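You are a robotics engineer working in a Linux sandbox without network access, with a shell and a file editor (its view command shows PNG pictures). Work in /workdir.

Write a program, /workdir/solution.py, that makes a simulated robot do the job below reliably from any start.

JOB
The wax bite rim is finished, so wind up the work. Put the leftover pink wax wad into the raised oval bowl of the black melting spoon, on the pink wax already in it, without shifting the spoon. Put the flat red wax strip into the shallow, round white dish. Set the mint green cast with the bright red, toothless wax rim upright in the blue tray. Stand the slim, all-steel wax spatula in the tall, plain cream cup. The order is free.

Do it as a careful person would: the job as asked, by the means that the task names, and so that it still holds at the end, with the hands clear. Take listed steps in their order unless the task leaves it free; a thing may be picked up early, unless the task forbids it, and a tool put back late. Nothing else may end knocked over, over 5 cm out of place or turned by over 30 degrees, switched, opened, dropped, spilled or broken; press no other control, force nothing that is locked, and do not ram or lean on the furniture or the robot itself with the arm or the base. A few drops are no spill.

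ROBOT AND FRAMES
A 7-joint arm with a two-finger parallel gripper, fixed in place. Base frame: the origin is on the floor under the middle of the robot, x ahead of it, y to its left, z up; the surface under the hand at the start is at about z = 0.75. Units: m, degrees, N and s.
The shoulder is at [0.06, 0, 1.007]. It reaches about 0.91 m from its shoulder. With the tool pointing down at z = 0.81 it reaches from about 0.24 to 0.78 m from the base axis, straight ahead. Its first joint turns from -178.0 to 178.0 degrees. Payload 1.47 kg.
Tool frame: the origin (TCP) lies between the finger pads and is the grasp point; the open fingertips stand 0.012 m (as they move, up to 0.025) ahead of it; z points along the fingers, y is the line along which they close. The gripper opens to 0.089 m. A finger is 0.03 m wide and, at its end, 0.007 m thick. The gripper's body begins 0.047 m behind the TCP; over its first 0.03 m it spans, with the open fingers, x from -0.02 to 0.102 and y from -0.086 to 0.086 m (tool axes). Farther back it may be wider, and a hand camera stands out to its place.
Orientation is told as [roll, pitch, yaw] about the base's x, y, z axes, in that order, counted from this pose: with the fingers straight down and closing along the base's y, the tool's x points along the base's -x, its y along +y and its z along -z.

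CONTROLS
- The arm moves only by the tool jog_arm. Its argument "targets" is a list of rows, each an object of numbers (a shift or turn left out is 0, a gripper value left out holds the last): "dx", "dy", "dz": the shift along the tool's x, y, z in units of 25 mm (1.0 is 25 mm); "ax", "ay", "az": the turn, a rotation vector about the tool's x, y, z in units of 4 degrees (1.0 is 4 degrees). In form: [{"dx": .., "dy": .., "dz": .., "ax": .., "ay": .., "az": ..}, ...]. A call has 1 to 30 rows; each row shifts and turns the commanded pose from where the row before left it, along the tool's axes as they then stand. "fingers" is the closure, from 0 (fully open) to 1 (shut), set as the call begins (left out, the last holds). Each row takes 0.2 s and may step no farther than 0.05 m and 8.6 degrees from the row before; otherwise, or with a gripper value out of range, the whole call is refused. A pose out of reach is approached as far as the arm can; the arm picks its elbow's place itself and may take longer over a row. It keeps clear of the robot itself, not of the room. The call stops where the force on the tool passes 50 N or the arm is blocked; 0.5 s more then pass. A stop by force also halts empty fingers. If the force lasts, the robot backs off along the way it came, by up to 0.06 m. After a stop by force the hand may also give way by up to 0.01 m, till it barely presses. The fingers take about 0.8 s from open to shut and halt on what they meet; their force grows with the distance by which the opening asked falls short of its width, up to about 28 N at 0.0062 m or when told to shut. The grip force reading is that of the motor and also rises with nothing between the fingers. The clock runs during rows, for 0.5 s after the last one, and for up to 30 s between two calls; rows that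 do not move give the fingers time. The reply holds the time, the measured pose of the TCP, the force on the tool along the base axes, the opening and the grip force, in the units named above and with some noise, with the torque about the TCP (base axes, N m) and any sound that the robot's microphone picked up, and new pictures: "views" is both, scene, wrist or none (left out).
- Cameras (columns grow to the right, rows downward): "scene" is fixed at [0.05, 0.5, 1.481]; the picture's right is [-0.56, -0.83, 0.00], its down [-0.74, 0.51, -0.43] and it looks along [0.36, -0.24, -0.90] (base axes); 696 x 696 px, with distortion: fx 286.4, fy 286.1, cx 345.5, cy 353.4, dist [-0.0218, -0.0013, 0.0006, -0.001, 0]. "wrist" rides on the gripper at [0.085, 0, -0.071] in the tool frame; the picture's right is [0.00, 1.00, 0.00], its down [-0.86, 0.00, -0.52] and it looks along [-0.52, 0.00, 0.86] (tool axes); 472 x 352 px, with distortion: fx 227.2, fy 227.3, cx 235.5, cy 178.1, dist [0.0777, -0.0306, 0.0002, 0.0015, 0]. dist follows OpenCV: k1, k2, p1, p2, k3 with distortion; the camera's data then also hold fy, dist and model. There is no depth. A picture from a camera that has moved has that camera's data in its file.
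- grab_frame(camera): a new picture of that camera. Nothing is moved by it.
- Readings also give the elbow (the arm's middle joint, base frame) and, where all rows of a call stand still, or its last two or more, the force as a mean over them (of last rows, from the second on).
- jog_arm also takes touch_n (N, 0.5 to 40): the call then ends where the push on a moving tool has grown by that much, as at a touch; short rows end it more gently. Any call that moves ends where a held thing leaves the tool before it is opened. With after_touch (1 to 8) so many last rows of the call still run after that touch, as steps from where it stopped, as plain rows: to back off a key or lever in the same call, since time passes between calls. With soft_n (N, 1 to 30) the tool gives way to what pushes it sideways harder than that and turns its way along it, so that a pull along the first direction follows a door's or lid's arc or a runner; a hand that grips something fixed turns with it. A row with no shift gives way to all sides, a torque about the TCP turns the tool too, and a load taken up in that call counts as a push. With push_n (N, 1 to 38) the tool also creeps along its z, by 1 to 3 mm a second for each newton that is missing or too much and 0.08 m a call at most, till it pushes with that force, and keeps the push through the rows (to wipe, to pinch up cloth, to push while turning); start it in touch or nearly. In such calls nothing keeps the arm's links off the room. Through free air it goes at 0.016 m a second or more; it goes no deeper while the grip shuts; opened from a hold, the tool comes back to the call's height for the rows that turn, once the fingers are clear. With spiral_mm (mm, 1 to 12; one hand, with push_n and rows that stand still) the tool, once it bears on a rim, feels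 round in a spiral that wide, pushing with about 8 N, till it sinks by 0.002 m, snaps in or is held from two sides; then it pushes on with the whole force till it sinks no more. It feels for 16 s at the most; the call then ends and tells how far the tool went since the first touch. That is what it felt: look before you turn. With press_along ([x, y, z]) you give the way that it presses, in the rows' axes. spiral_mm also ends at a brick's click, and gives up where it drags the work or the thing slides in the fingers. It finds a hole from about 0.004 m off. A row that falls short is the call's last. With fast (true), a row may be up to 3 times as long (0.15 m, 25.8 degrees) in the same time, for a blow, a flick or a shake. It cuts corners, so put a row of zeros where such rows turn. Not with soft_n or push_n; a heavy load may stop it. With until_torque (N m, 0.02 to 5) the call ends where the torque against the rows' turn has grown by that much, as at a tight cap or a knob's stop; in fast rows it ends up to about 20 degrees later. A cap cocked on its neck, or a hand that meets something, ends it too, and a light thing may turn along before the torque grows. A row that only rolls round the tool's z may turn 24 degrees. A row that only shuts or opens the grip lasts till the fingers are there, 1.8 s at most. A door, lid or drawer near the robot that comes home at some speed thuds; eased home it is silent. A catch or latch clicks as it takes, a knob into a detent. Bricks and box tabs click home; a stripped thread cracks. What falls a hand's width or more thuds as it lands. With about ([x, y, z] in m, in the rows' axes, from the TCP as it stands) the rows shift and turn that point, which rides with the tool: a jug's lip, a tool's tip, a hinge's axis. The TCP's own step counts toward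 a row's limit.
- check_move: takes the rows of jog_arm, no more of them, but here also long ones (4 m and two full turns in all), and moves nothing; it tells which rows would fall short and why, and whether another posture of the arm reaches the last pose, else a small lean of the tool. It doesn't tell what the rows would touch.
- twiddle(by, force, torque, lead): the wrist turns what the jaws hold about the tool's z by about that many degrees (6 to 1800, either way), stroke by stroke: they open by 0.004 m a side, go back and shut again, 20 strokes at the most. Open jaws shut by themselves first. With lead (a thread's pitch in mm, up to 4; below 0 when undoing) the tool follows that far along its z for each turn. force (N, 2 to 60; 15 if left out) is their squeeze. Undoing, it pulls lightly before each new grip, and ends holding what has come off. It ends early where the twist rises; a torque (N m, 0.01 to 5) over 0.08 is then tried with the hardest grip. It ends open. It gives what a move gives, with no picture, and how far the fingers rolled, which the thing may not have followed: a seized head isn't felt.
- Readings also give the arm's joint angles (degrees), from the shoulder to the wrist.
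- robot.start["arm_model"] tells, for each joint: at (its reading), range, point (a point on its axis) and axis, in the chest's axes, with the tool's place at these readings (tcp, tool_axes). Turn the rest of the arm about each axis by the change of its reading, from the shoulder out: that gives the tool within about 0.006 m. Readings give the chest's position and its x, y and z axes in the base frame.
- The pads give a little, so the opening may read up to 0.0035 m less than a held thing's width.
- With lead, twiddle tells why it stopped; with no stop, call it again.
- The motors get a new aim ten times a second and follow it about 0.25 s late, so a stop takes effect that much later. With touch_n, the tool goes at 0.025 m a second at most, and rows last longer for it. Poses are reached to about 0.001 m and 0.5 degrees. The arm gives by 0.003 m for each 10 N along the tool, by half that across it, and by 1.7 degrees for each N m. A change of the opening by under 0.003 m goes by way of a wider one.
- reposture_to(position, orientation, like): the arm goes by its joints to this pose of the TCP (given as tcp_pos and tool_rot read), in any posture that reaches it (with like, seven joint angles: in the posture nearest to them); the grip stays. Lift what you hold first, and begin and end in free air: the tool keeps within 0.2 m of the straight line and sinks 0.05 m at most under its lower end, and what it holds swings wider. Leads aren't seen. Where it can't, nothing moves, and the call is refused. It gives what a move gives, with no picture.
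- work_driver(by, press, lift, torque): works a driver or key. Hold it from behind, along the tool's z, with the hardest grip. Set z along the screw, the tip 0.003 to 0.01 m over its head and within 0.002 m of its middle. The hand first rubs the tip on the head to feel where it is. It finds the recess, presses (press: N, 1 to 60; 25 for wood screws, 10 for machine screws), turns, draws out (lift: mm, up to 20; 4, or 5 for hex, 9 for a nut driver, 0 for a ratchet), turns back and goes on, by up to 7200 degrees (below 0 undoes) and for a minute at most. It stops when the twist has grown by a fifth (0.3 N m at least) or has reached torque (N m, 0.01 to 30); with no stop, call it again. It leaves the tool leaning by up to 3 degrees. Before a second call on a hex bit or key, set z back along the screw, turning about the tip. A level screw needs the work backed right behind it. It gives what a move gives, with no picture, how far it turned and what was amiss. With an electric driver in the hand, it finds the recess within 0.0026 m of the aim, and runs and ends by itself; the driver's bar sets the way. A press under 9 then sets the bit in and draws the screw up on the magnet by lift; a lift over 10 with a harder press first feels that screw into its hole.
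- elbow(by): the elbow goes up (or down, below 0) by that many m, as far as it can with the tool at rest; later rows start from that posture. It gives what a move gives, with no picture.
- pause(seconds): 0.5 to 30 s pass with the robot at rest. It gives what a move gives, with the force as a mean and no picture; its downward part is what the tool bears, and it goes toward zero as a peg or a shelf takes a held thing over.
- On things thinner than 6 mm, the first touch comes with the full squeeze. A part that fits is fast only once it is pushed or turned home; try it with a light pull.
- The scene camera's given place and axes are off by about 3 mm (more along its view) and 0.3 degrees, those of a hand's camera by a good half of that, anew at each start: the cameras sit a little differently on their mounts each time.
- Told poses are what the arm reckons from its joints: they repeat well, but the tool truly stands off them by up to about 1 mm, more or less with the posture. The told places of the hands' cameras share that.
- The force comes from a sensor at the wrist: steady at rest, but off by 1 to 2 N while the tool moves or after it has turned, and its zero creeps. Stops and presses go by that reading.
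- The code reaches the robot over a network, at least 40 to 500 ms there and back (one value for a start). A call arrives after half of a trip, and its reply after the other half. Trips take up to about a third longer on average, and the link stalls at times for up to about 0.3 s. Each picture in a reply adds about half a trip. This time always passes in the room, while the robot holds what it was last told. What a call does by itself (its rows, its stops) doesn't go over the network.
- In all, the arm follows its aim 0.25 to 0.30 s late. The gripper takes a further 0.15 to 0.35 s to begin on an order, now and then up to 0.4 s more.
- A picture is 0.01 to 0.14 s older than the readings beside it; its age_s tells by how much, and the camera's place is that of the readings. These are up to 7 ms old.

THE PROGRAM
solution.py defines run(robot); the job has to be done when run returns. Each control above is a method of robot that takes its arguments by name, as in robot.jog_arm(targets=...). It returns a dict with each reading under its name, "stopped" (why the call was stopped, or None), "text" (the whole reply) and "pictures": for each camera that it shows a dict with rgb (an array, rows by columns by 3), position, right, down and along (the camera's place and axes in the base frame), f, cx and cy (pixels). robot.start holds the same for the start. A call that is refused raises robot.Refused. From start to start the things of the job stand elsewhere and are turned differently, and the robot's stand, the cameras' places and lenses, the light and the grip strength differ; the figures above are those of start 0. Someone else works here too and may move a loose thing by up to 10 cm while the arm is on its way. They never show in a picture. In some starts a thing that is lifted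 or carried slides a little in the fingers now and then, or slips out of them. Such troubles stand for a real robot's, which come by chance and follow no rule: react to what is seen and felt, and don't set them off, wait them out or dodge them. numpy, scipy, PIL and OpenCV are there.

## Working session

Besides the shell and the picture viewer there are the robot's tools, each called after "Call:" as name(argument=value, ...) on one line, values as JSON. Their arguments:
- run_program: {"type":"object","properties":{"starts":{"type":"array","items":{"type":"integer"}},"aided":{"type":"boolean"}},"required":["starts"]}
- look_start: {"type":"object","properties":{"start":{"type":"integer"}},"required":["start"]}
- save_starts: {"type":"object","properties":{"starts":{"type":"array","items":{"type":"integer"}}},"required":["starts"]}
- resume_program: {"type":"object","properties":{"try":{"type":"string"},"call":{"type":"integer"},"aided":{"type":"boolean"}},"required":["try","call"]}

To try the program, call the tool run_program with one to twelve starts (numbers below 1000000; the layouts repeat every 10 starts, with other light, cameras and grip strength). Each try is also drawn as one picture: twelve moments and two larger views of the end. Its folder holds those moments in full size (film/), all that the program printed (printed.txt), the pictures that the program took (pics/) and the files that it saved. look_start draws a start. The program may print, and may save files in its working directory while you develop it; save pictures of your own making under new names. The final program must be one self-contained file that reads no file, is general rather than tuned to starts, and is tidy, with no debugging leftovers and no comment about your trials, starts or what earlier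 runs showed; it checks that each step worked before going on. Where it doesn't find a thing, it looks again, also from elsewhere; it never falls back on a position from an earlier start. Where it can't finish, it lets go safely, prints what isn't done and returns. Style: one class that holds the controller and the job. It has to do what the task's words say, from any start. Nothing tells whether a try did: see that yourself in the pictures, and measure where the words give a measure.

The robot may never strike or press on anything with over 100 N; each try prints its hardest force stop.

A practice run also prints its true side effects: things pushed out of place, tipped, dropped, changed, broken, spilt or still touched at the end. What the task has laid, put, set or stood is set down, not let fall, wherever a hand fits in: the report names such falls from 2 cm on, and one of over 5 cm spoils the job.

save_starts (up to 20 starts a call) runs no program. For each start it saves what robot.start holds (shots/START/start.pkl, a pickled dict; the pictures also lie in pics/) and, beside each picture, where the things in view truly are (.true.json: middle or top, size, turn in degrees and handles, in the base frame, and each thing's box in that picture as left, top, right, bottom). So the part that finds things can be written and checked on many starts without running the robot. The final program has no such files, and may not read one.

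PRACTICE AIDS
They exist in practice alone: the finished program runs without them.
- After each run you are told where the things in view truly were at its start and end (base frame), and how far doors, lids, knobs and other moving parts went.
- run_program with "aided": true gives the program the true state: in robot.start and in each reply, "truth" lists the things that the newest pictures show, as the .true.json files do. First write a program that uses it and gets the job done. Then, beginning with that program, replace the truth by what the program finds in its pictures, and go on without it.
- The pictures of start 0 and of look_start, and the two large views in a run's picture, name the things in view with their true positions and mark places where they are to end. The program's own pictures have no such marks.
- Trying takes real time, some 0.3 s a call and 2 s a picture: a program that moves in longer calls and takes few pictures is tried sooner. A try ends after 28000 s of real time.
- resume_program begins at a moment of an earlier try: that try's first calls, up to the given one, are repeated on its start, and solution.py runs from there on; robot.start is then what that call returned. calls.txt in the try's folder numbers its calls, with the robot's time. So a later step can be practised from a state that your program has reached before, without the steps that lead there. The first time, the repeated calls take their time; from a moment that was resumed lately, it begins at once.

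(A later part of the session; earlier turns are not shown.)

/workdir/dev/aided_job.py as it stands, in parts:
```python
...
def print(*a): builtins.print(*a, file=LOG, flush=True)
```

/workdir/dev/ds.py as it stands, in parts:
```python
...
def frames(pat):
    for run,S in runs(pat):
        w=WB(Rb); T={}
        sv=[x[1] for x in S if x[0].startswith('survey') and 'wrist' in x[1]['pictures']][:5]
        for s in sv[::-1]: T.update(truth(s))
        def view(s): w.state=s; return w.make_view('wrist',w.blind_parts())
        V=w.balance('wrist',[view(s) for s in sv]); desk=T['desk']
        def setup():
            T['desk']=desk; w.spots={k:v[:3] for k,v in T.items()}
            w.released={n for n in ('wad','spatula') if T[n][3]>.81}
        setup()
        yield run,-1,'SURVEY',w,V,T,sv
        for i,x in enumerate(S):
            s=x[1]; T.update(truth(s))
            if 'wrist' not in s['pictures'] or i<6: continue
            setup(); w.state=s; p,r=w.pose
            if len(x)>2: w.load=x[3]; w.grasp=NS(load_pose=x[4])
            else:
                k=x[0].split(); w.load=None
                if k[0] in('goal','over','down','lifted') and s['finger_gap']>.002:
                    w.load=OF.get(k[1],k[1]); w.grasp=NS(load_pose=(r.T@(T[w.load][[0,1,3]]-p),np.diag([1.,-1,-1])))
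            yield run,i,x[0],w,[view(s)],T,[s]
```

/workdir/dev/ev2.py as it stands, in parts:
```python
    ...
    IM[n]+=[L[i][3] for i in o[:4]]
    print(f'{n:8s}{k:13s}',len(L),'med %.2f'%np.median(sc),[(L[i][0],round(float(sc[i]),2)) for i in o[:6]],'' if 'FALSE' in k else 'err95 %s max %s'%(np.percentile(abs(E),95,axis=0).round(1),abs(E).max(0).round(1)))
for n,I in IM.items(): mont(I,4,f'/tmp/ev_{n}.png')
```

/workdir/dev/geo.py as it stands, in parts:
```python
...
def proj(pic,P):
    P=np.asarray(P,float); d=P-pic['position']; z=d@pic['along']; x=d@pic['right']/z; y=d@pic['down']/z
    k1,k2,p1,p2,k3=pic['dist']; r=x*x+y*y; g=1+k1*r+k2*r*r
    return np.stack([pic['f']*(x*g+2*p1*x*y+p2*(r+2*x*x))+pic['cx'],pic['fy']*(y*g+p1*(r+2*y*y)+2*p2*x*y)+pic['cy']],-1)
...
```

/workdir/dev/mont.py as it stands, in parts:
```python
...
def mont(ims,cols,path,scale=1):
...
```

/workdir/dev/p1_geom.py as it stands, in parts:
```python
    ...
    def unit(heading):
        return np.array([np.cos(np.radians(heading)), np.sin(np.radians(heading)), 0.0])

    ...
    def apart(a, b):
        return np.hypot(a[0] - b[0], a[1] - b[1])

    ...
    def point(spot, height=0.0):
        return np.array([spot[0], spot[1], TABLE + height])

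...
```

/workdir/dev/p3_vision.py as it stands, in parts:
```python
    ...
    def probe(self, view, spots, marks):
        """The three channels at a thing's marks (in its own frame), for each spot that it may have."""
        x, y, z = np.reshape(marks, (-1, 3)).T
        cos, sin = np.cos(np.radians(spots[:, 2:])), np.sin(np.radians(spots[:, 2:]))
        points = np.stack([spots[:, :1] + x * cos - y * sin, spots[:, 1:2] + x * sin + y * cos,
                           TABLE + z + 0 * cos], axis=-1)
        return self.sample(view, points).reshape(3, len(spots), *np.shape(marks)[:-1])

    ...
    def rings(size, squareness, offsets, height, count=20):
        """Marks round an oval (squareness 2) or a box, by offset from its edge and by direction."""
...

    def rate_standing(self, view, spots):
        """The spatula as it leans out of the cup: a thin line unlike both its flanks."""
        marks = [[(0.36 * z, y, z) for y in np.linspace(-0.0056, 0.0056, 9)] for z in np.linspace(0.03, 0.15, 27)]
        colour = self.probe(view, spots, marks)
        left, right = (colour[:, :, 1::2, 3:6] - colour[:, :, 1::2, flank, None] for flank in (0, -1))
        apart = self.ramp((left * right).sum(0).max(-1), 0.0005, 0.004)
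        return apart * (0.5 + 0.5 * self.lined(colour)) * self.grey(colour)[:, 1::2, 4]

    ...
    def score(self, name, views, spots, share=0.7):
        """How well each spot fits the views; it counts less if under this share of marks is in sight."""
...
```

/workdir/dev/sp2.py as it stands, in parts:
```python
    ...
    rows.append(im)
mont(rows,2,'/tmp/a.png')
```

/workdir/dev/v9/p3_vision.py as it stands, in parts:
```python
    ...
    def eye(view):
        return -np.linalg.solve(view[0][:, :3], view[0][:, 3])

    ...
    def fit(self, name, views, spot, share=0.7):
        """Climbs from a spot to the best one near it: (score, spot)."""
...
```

View /tmp/ev_cup.png

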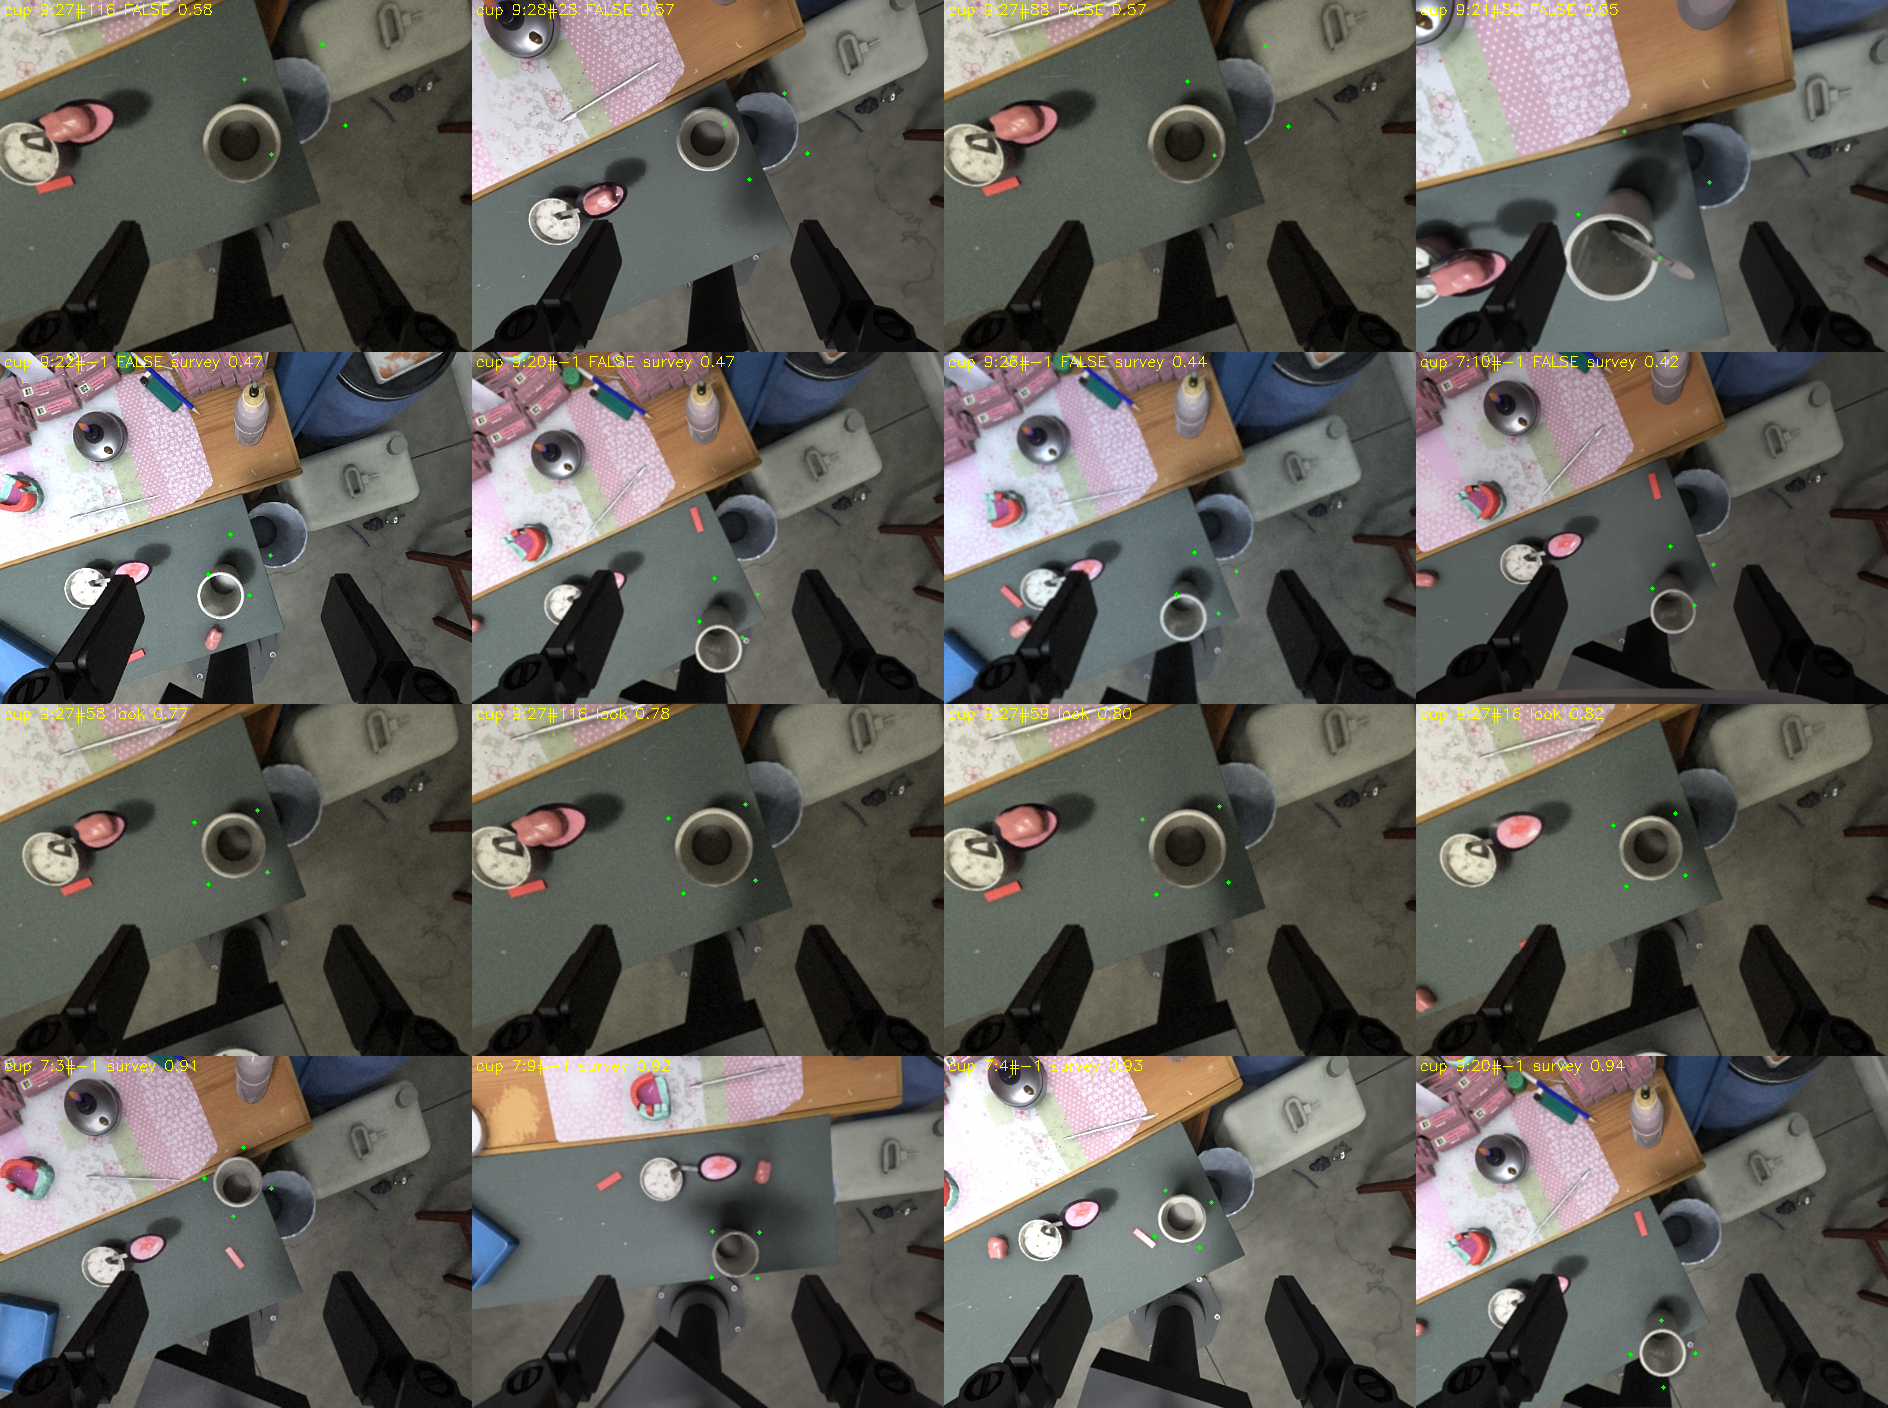

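```bash
cd /workdir/dev && export OMP_NUM_THREADS=1 OPENBLAS_NUM_THREADS=1; time (python ev2.py strip,wad,cast,tray '00[679]' 3 > /tmp/e1 & python ev2.py spatula,dish,bowl '00[679]' 3 > /tmp/e2; wait); cat /tmp/e1 /tmp/e2
```

```text
cast    FALSE         161 med 0.00 [('9:20#15', 0.43), ('9:26#33', 0.43), ('9:26#78', 0.38), ('6:0#6', 0.0), ('6:11#6', 0.0), ('6:11#12', 0.0)] 
cast    FALSE survey  24 med 0.00 [('6:0#-1', 0.0), ('6:11#-1', 0.0), ('7:10#-1', 0.0), ('7:16#-1', 0.0), ('7:18#-1', 0.0), ('7:19#-1', 0.0)] 
cast    look          50 med 0.99 [('9:22#12', 0.91), ('9:21#14', 0.92), ('9:22#38', 0.95), ('9:21#43', 0.96), ('9:26#12', 0.96), ('9:21#106', 0.96)] err95 [2.8 3.8 3. ] max [3.5 4.5 4.5]
cast    near          46 med 0.98 [('7:10#8', 0.9), ('9:20#11', 0.91), ('9:24#9', 0.92), ('9:29#9', 0.93), ('9:23#9', 0.94), ('7:2#8', 0.94)] err95 [3.  6.4 5.6] max [5.  7.5 9. ]
cast    survey        24 med 0.93 [('7:4#-1', 0.86), ('7:6#-1', 0.86), ('6:11#-1', 0.87), ('7:10#-1', 0.9), ('9:22#-1', 0.9), ('7:7#-1', 0.91)] err95 [2.5 3.5 3. ] max [3.  4.5 3. ]
strip   FALSE         161 med 0.33 [('7:10#6', 0.66), ('7:8#42', 0.59), ('9:29#6', 0.57), ('9:27#48', 0.55), ('7:3#30', 0.55), ('9:26#12', 0.53)] 
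strip   FALSE survey  24 med 0.35 [('9:21#-1', 0.4), ('9:29#-1', 0.39), ('9:27#-1', 0.38), ('9:22#-1', 0.37), ('6:0#-1', 0.37), ('7:8#-1', 0.37)] 
strip   look          97 med 0.94 [('9:27#27', 0.6), ('7:8#19', 0.64), ('7:7#14', 0.66), ('9:21#16', 0.69), ('9:27#64', 0.72), ('7:2#14', 0.73)] err95 [2.  2.  4.5] max [2.5 2.5 6. ]
strip   near          107 med 0.94 [('9:24#19', 0.33), ('9:24#16', 0.37), ('9:25#19', 0.66), ('9:27#29', 0.77), ('9:27#99', 0.78), ('9:27#103', 0.79)] err95 [2.5 2.  1.5] max [3.5 6.8 9. ]
strip   survey        24 med 0.76 [('6:11#-1', 0.68), ('7:8#-1', 0.69), ('7:6#-1', 0.71), ('7:18#-1', 0.71), ('9:24#-1', 0.71), ('9:23#-1', 0.73)] err95 [2.  2.3 3. ] max [2.5 2.5 4.5]
tray    FALSE         161 med 0.00 [('9:26#48', 0.62), ('9:20#21', 0.62), ('7:10#21', 0.62), ('9:21#42', 0.62), ('9:21#21', 0.6), ('9:21#105', 0.59)] 
tray    FALSE survey  24 med 0.48 [('7:4#-1', 0.57), ('7:3#-1', 0.53), ('7:8#-1', 0.53), ('7:18#-1', 0.53), ('9:22#-1', 0.51), ('9:27#-1', 0.5)] 
tray    look          64 med 0.94 [('7:3#10', 0.67), ('7:10#10', 0.73), ('6:0#9', 0.74), ('7:8#10', 0.77), ('7:18#10', 0.77), ('7:16#10', 0.8)] err95 [2.8 3.  1.3] max [3.  4.5 3. ]
tray    near          48 med 0.98 [('7:10#11', 0.85), ('9:25#11', 0.87), ('7:9#12', 0.88), ('9:23#11', 0.88), ('6:0#11', 0.88), ('7:10#12', 0.89)] err95 [3.  6.  1.5] max [6. 6. 6.]
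tray    survey        24 med 0.80 [('7:19#-1', 0.75), ('9:29#-1', 0.76), ('7:16#-1', 0.77), ('7:6#-1', 0.77), ('9:22#-1', 0.78), ('7:18#-1', 0.78)] err95 [4.6 3.  1.3] max [6.  4.5 1.5]
wad     FALSE         161 med 0.00 [('7:16#6', 0.68), ('9:21#6', 0.68), ('7:6#6', 0.67), ('7:5#6', 0.64), ('9:26#33', 0.6), ('9:27#15', 0.6)] 
wad     FALSE survey  24 med 0.53 [('7:8#-1', 0.58), ('9:28#-1', 0.58), ('9:26#-1', 0.58), ('7:18#-1', 0.57), ('7:7#-1', 0.57), ('7:2#-1', 0.57)] 
wad     look          25 med 0.98 [('6:11#20', 0.97), ('7:9#22', 0.97), ('9:25#29', 0.98), ('7:5#22', 0.98), ('9:24#27', 0.98), ('9:27#42', 0.98)] err95 [2.5 2.4 4.5] max [2.5 3.  6. ]
wad     near          48 med 0.91 [('7:4#24', 0.0), ('7:19#24', 0.56), ('7:9#24', 0.61), ('9:22#23', 0.79), ('7:5#24', 0.8), ('7:8#29', 0.82)] err95 [4.3 2.4 7. ] max [ 8.2  2.6 10.5]
wad     survey        24 med 0.91 [('9:29#-1', 0.77), ('7:10#-1', 0.81), ('7:4#-1', 0.85), ('7:6#-1', 0.86), ('6:11#-1', 0.88), ('7:9#-1', 0.88)] err95 [3.  1.9 7. ] max [3.2 2.5 7.5]
bowl    FALSE         161 med 0.00 [('7:19#21', 0.5), ('9:26#66', 0.48), ('9:26#75', 0.46), ('9:26#78', 0.45), ('7:9#21', 0.44), ('9:22#36', 0.44)] 
bowl    FALSE survey  24 med 0.20 [('7:7#-1', 0.32), ('7:18#-1', 0.29), ('7:10#-1', 0.28), ('6:0#-1', 0.28), ('7:3#-1', 0.27), ('9:21#-1', 0.27)] 
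bowl    look          64 med 0.99 [('7:2#26', 0.74), ('7:6#26', 0.75), ('6:11#23', 0.75), ('7:9#26', 0.75), ('7:19#26', 0.76), ('7:4#29', 0.76)] err95 [3.4 2.  3. ] max [4.5 3.  7.5]
bowl    near          38 med 0.78 [('6:11#25', 0.0), ('7:10#28', 0.0), ('7:16#38', 0.0), ('7:18#28', 0.0), ('7:2#28', 0.0), ('7:3#28', 0.0)] err95 [2.5 2.6 6. ] max [3.  3.5 7.5]
bowl    survey        24 med 0.93 [('7:6#-1', 0.83), ('6:11#-1', 0.84), ('7:10#-1', 0.86), ('9:29#-1', 0.86), ('7:4#-1', 0.87), ('9:21#-1', 0.9)] err95 [3. 2. 3.] max [3.5 2.5 3. ]
dish    FALSE         161 med 0.48 [('9:21#93', 0.63), ('9:21#51', 0.63), ('9:21#57', 0.61), ('9:27#12', 0.57), ('7:2#6', 0.57), ('6:11#33', 0.56)] 
dish    FALSE survey  24 med 0.40 [('6:11#-1', 0.45), ('7:19#-1', 0.44), ('9:23#-1', 0.43), ('9:22#-1', 0.43), ('7:3#-1', 0.42), ('9:21#-1', 0.42)] 
dish    look          79 med 0.97 [('9:29#17', 0.91), ('9:29#28', 0.91), ('9:29#19', 0.92), ('6:0#16', 0.92), ('7:4#21', 0.93), ('9:24#43', 0.93)] err95 [2.5 2.1 0. ] max [4.  2.5 0. ]
dish    near          57 med 0.98 [('9:26#106', 0.2), ('9:26#100', 0.2), ('9:26#103', 0.21), ('7:6#20', 0.21), ('9:26#29', 0.41), ('9:26#25', 0.41)] err95 [3.1 4.2 0. ] max [7.  7.5 0. ]
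dish    survey        23 med 0.93 [('6:11#-1', 0.66), ('9:29#-1', 0.89), ('7:10#-1', 0.89), ('9:24#-1', 0.91), ('9:22#-1', 0.91), ('9:21#-1', 0.91)] err95 [3.9 3.9 0. ] max [5.5 5.  0. ]
spatula FALSE         161 med 0.31 [('9:25#42', 0.86), ('9:21#96', 0.83), ('9:25#45', 0.81), ('9:23#36', 0.77), ('9:21#63', 0.74), ('9:29#18', 0.74)] 
spatula FALSE survey  24 med 0.28 [('9:26#-1', 0.5), ('7:19#-1', 0.4), ('9:27#-1', 0.38), ('7:9#-1', 0.35), ('7:7#-1', 0.35), ('7:5#-1', 0.34)] 
spatula look          27 med 0.97 [('9:20#6', 0.87), ('7:6#30', 0.92), ('9:21#6', 0.92), ('7:16#40', 0.93), ('9:21#7', 0.93), ('7:18#30', 0.93)] err95 [4.2 3.3 2.6] max [5.5 4.1 2.6]
spatula near          44 med 0.99 [('9:22#30', 0.7), ('9:21#33', 0.72), ('9:21#32', 0.75), ('6:11#28', 0.79), ('7:6#31', 0.83), ('9:26#58', 0.85)] err95 [9.  2.5 2.6] max [13.   4.9  3.8]
spatula survey        24 med 0.70 [('6:11#-1', 0.12), ('9:21#-1', 0.12), ('9:20#-1', 0.41), ('7:10#-1', 0.45), ('6:0#-1', 0.49), ('9:25#-1', 0.49)] err95 [12.   3.8  1.9] max [46.5  4.1  2.2]
real	2m9.323s
user	3m5.545s
sys	0m7.925s
```

View /tmp/ev_strip.png

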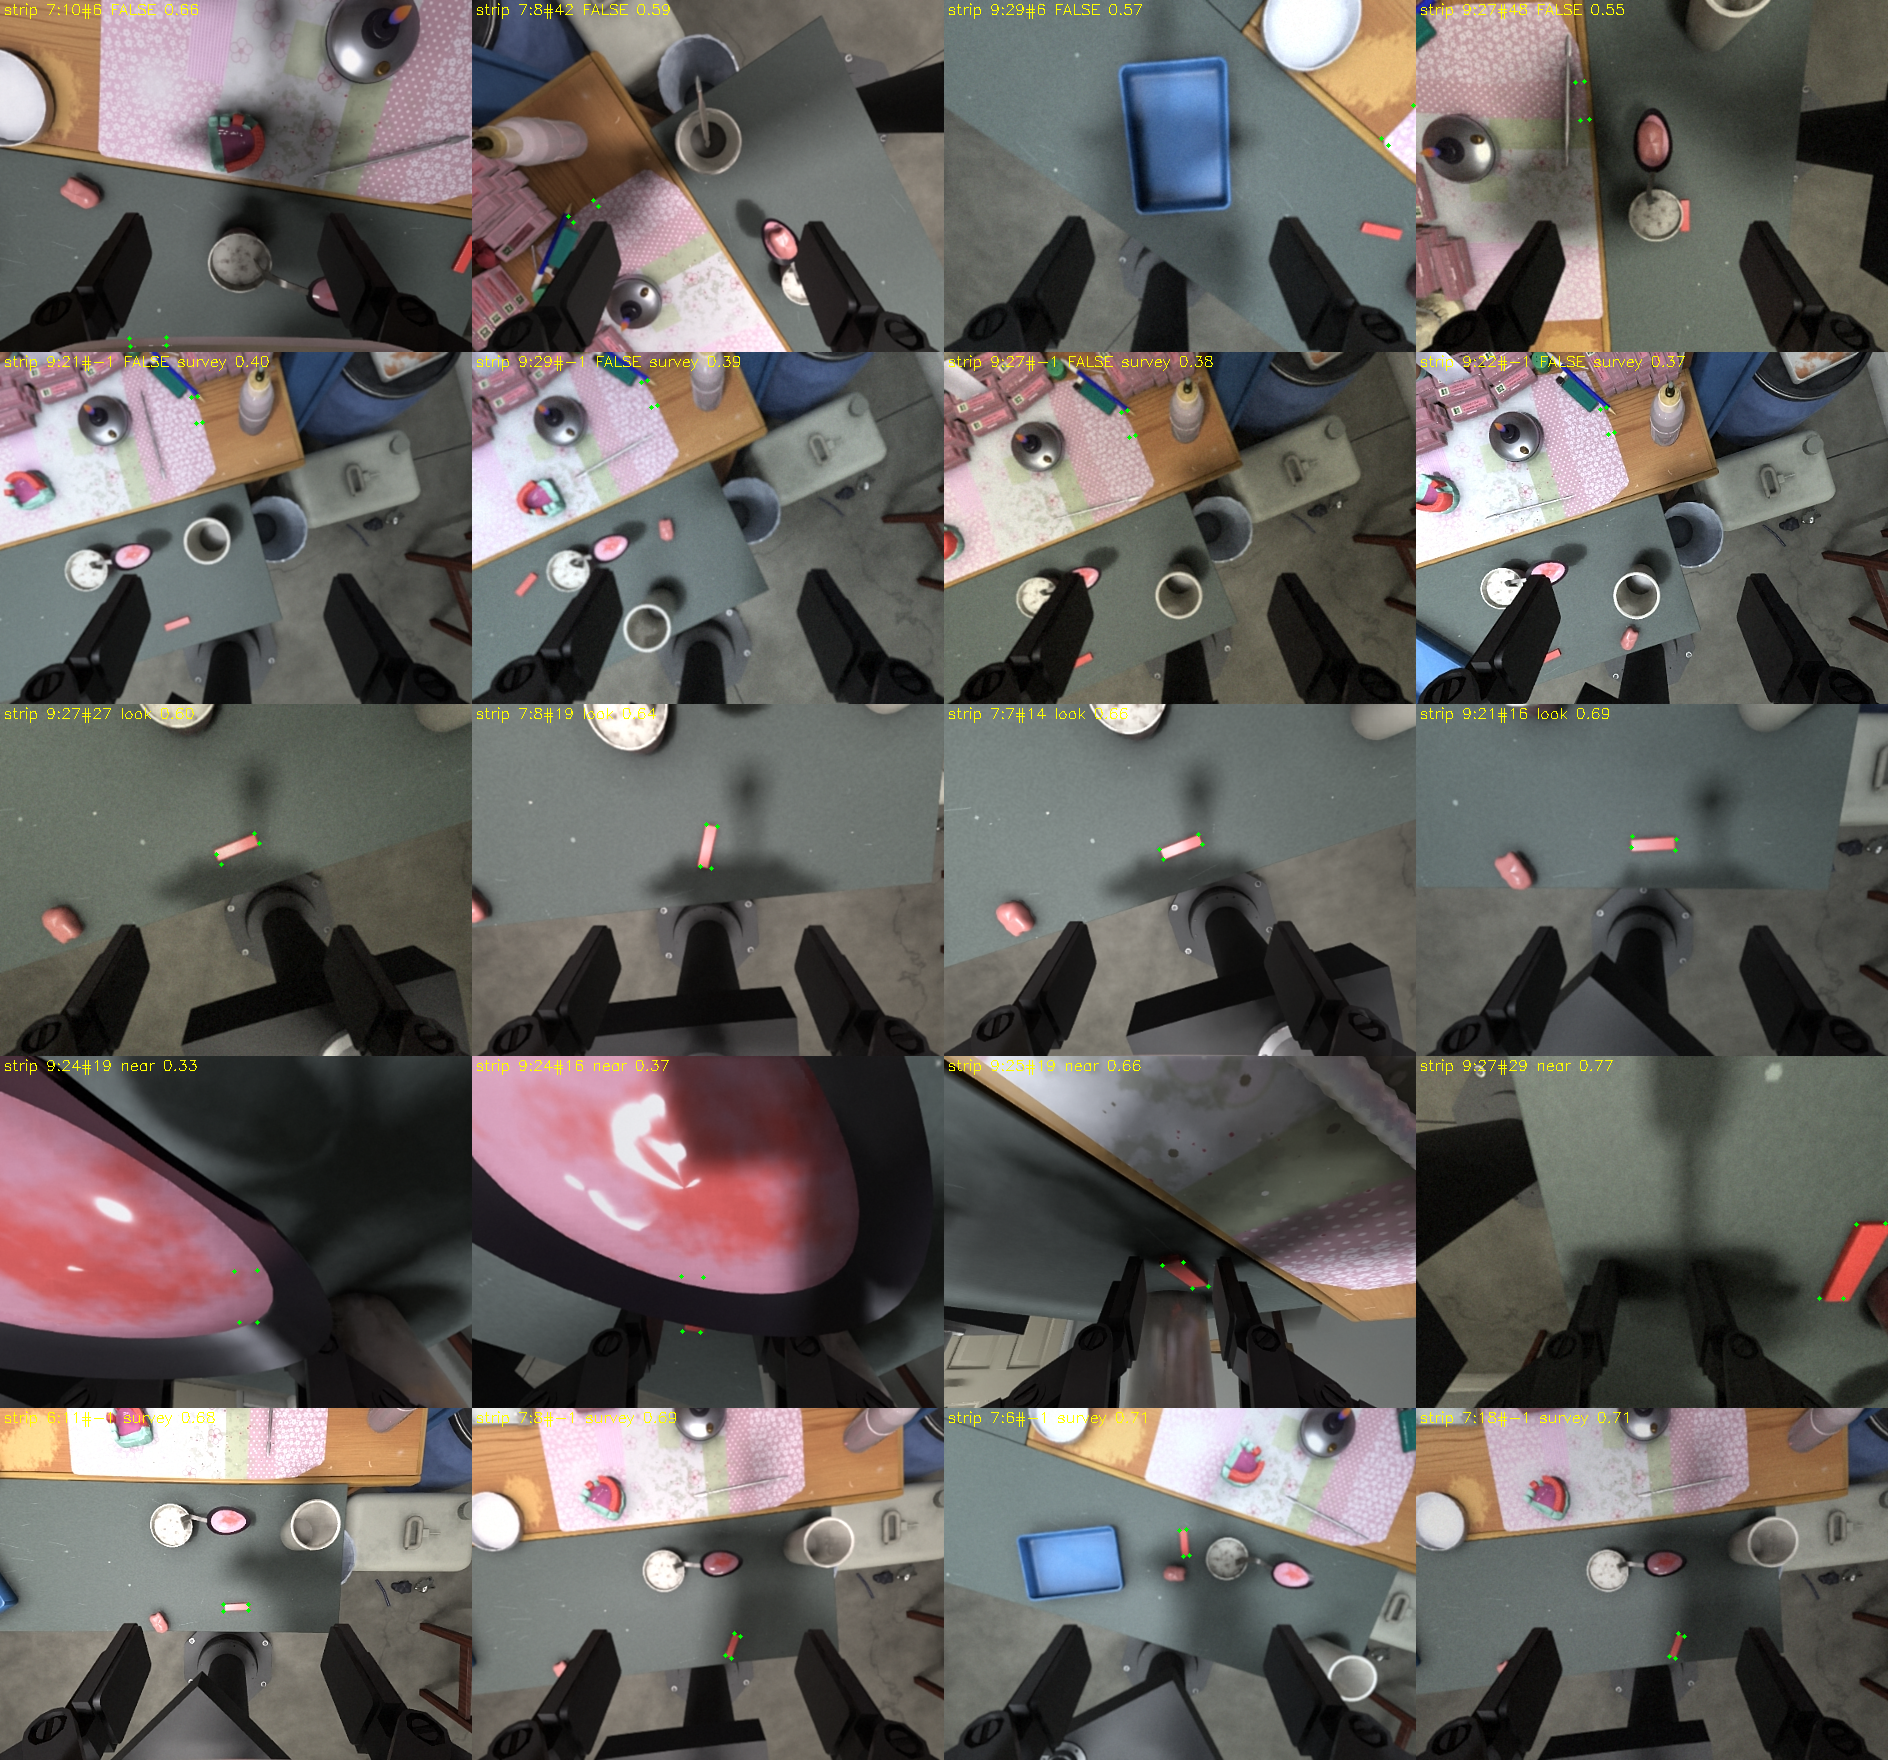

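```bash
cd /workdir/dev && cat > ev3.py <<'E'
from ds import *
R=defaultdict(list)
for run,i,tag,w,V,T,SS in frames(sys.argv[1]):
    if i<0 or w.load: continue
    e=w.eye(V[0]); off=w.apart(e,T['cup'])
    if off>0.12 or e[2]<1.0: continue
    if np.isnan(w.probe(V[0],T['cup'][None,:3],w.rings(np.array([.067,.067]),2,[0],.095))).mean()>.05: continue
    spots = np.array([(*(w.fit('cup',V,T['cup'][:3])[1] )[:2],0)])
    w.spots['cup']=spots[0]
    sp=np.array([(*(w.spots["cup"] + aside * w.unit(heading + 90))[:2], heading) for heading in range(0, 360, 4) for aside in np.linspace(-0.012, 0.012, 9)])
    sc=w.score('standing',V,sp,1.0); b=sp[sc.argmax()]
    pic=SS[0]['pictures']['wrist']; im=pic['rgb'].copy()
    for z in (.03,.15): cv2.circle(im,tuple(int(x) for x in proj(pic,w.point(b,z)+.36*z*w.unit(b[2]))),2,(0,255,0),-1)
    c=proj(pic,w.point(b,.095)); im=cv2.getRectSubPix(im,(220,220),tuple(float(x) for x in c)); lab=run[2:3]+':'+run[9:]+'#%d'%i
    cv2.putText(im,'%s %.2f'%(lab,sc.max()),(3,14),0,.5,(255,255,0),1)
    R[T['spatula'][3]>.81,off<.03].append((sc.max(),lab,im))
I=[]
for k,L in sorted(R.items()):
    L.sort(key=lambda l:l[0]*(1 if k[0] else -1)); print('full' if k[0] else 'empty','top' if k[1] else 'oblique',len(L),'med %.2f'%np.median([l[0] for l in L]),[(l[1],round(float(l[0]),2)) for l in L[:6]]); I+=[l[2] for l in L[:7]]
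mont(I,7,'/tmp/a.png')
E
python ev3.py '00[679]'
```

```text
empty oblique 6 med 0.37 [('9:25#28', 0.84), ('7:4#14', 0.66), ('9:27#89', 0.39), ('9:27#60', 0.36), ('9:27#18', 0.35), ('9:27#117', 0.34)]
empty top 17 med 0.42 [('9:23#28', 0.52), ('9:20#30', 0.49), ('9:22#28', 0.47), ('9:27#87', 0.47), ('9:27#17', 0.44), ('9:27#16', 0.43)]
full oblique 9 med 0.95 [('9:21#83', 0.7), ('9:21#38', 0.76), ('9:21#61', 0.76), ('9:21#94', 0.9), ('9:21#68', 0.95), ('9:25#43', 0.96)]
full top 44 med 0.82 [('7:3#37', 0.7), ('9:23#35', 0.7), ('9:23#34', 0.7), ('7:19#37', 0.71), ('7:9#37', 0.73), ('7:7#37', 0.73)]
```

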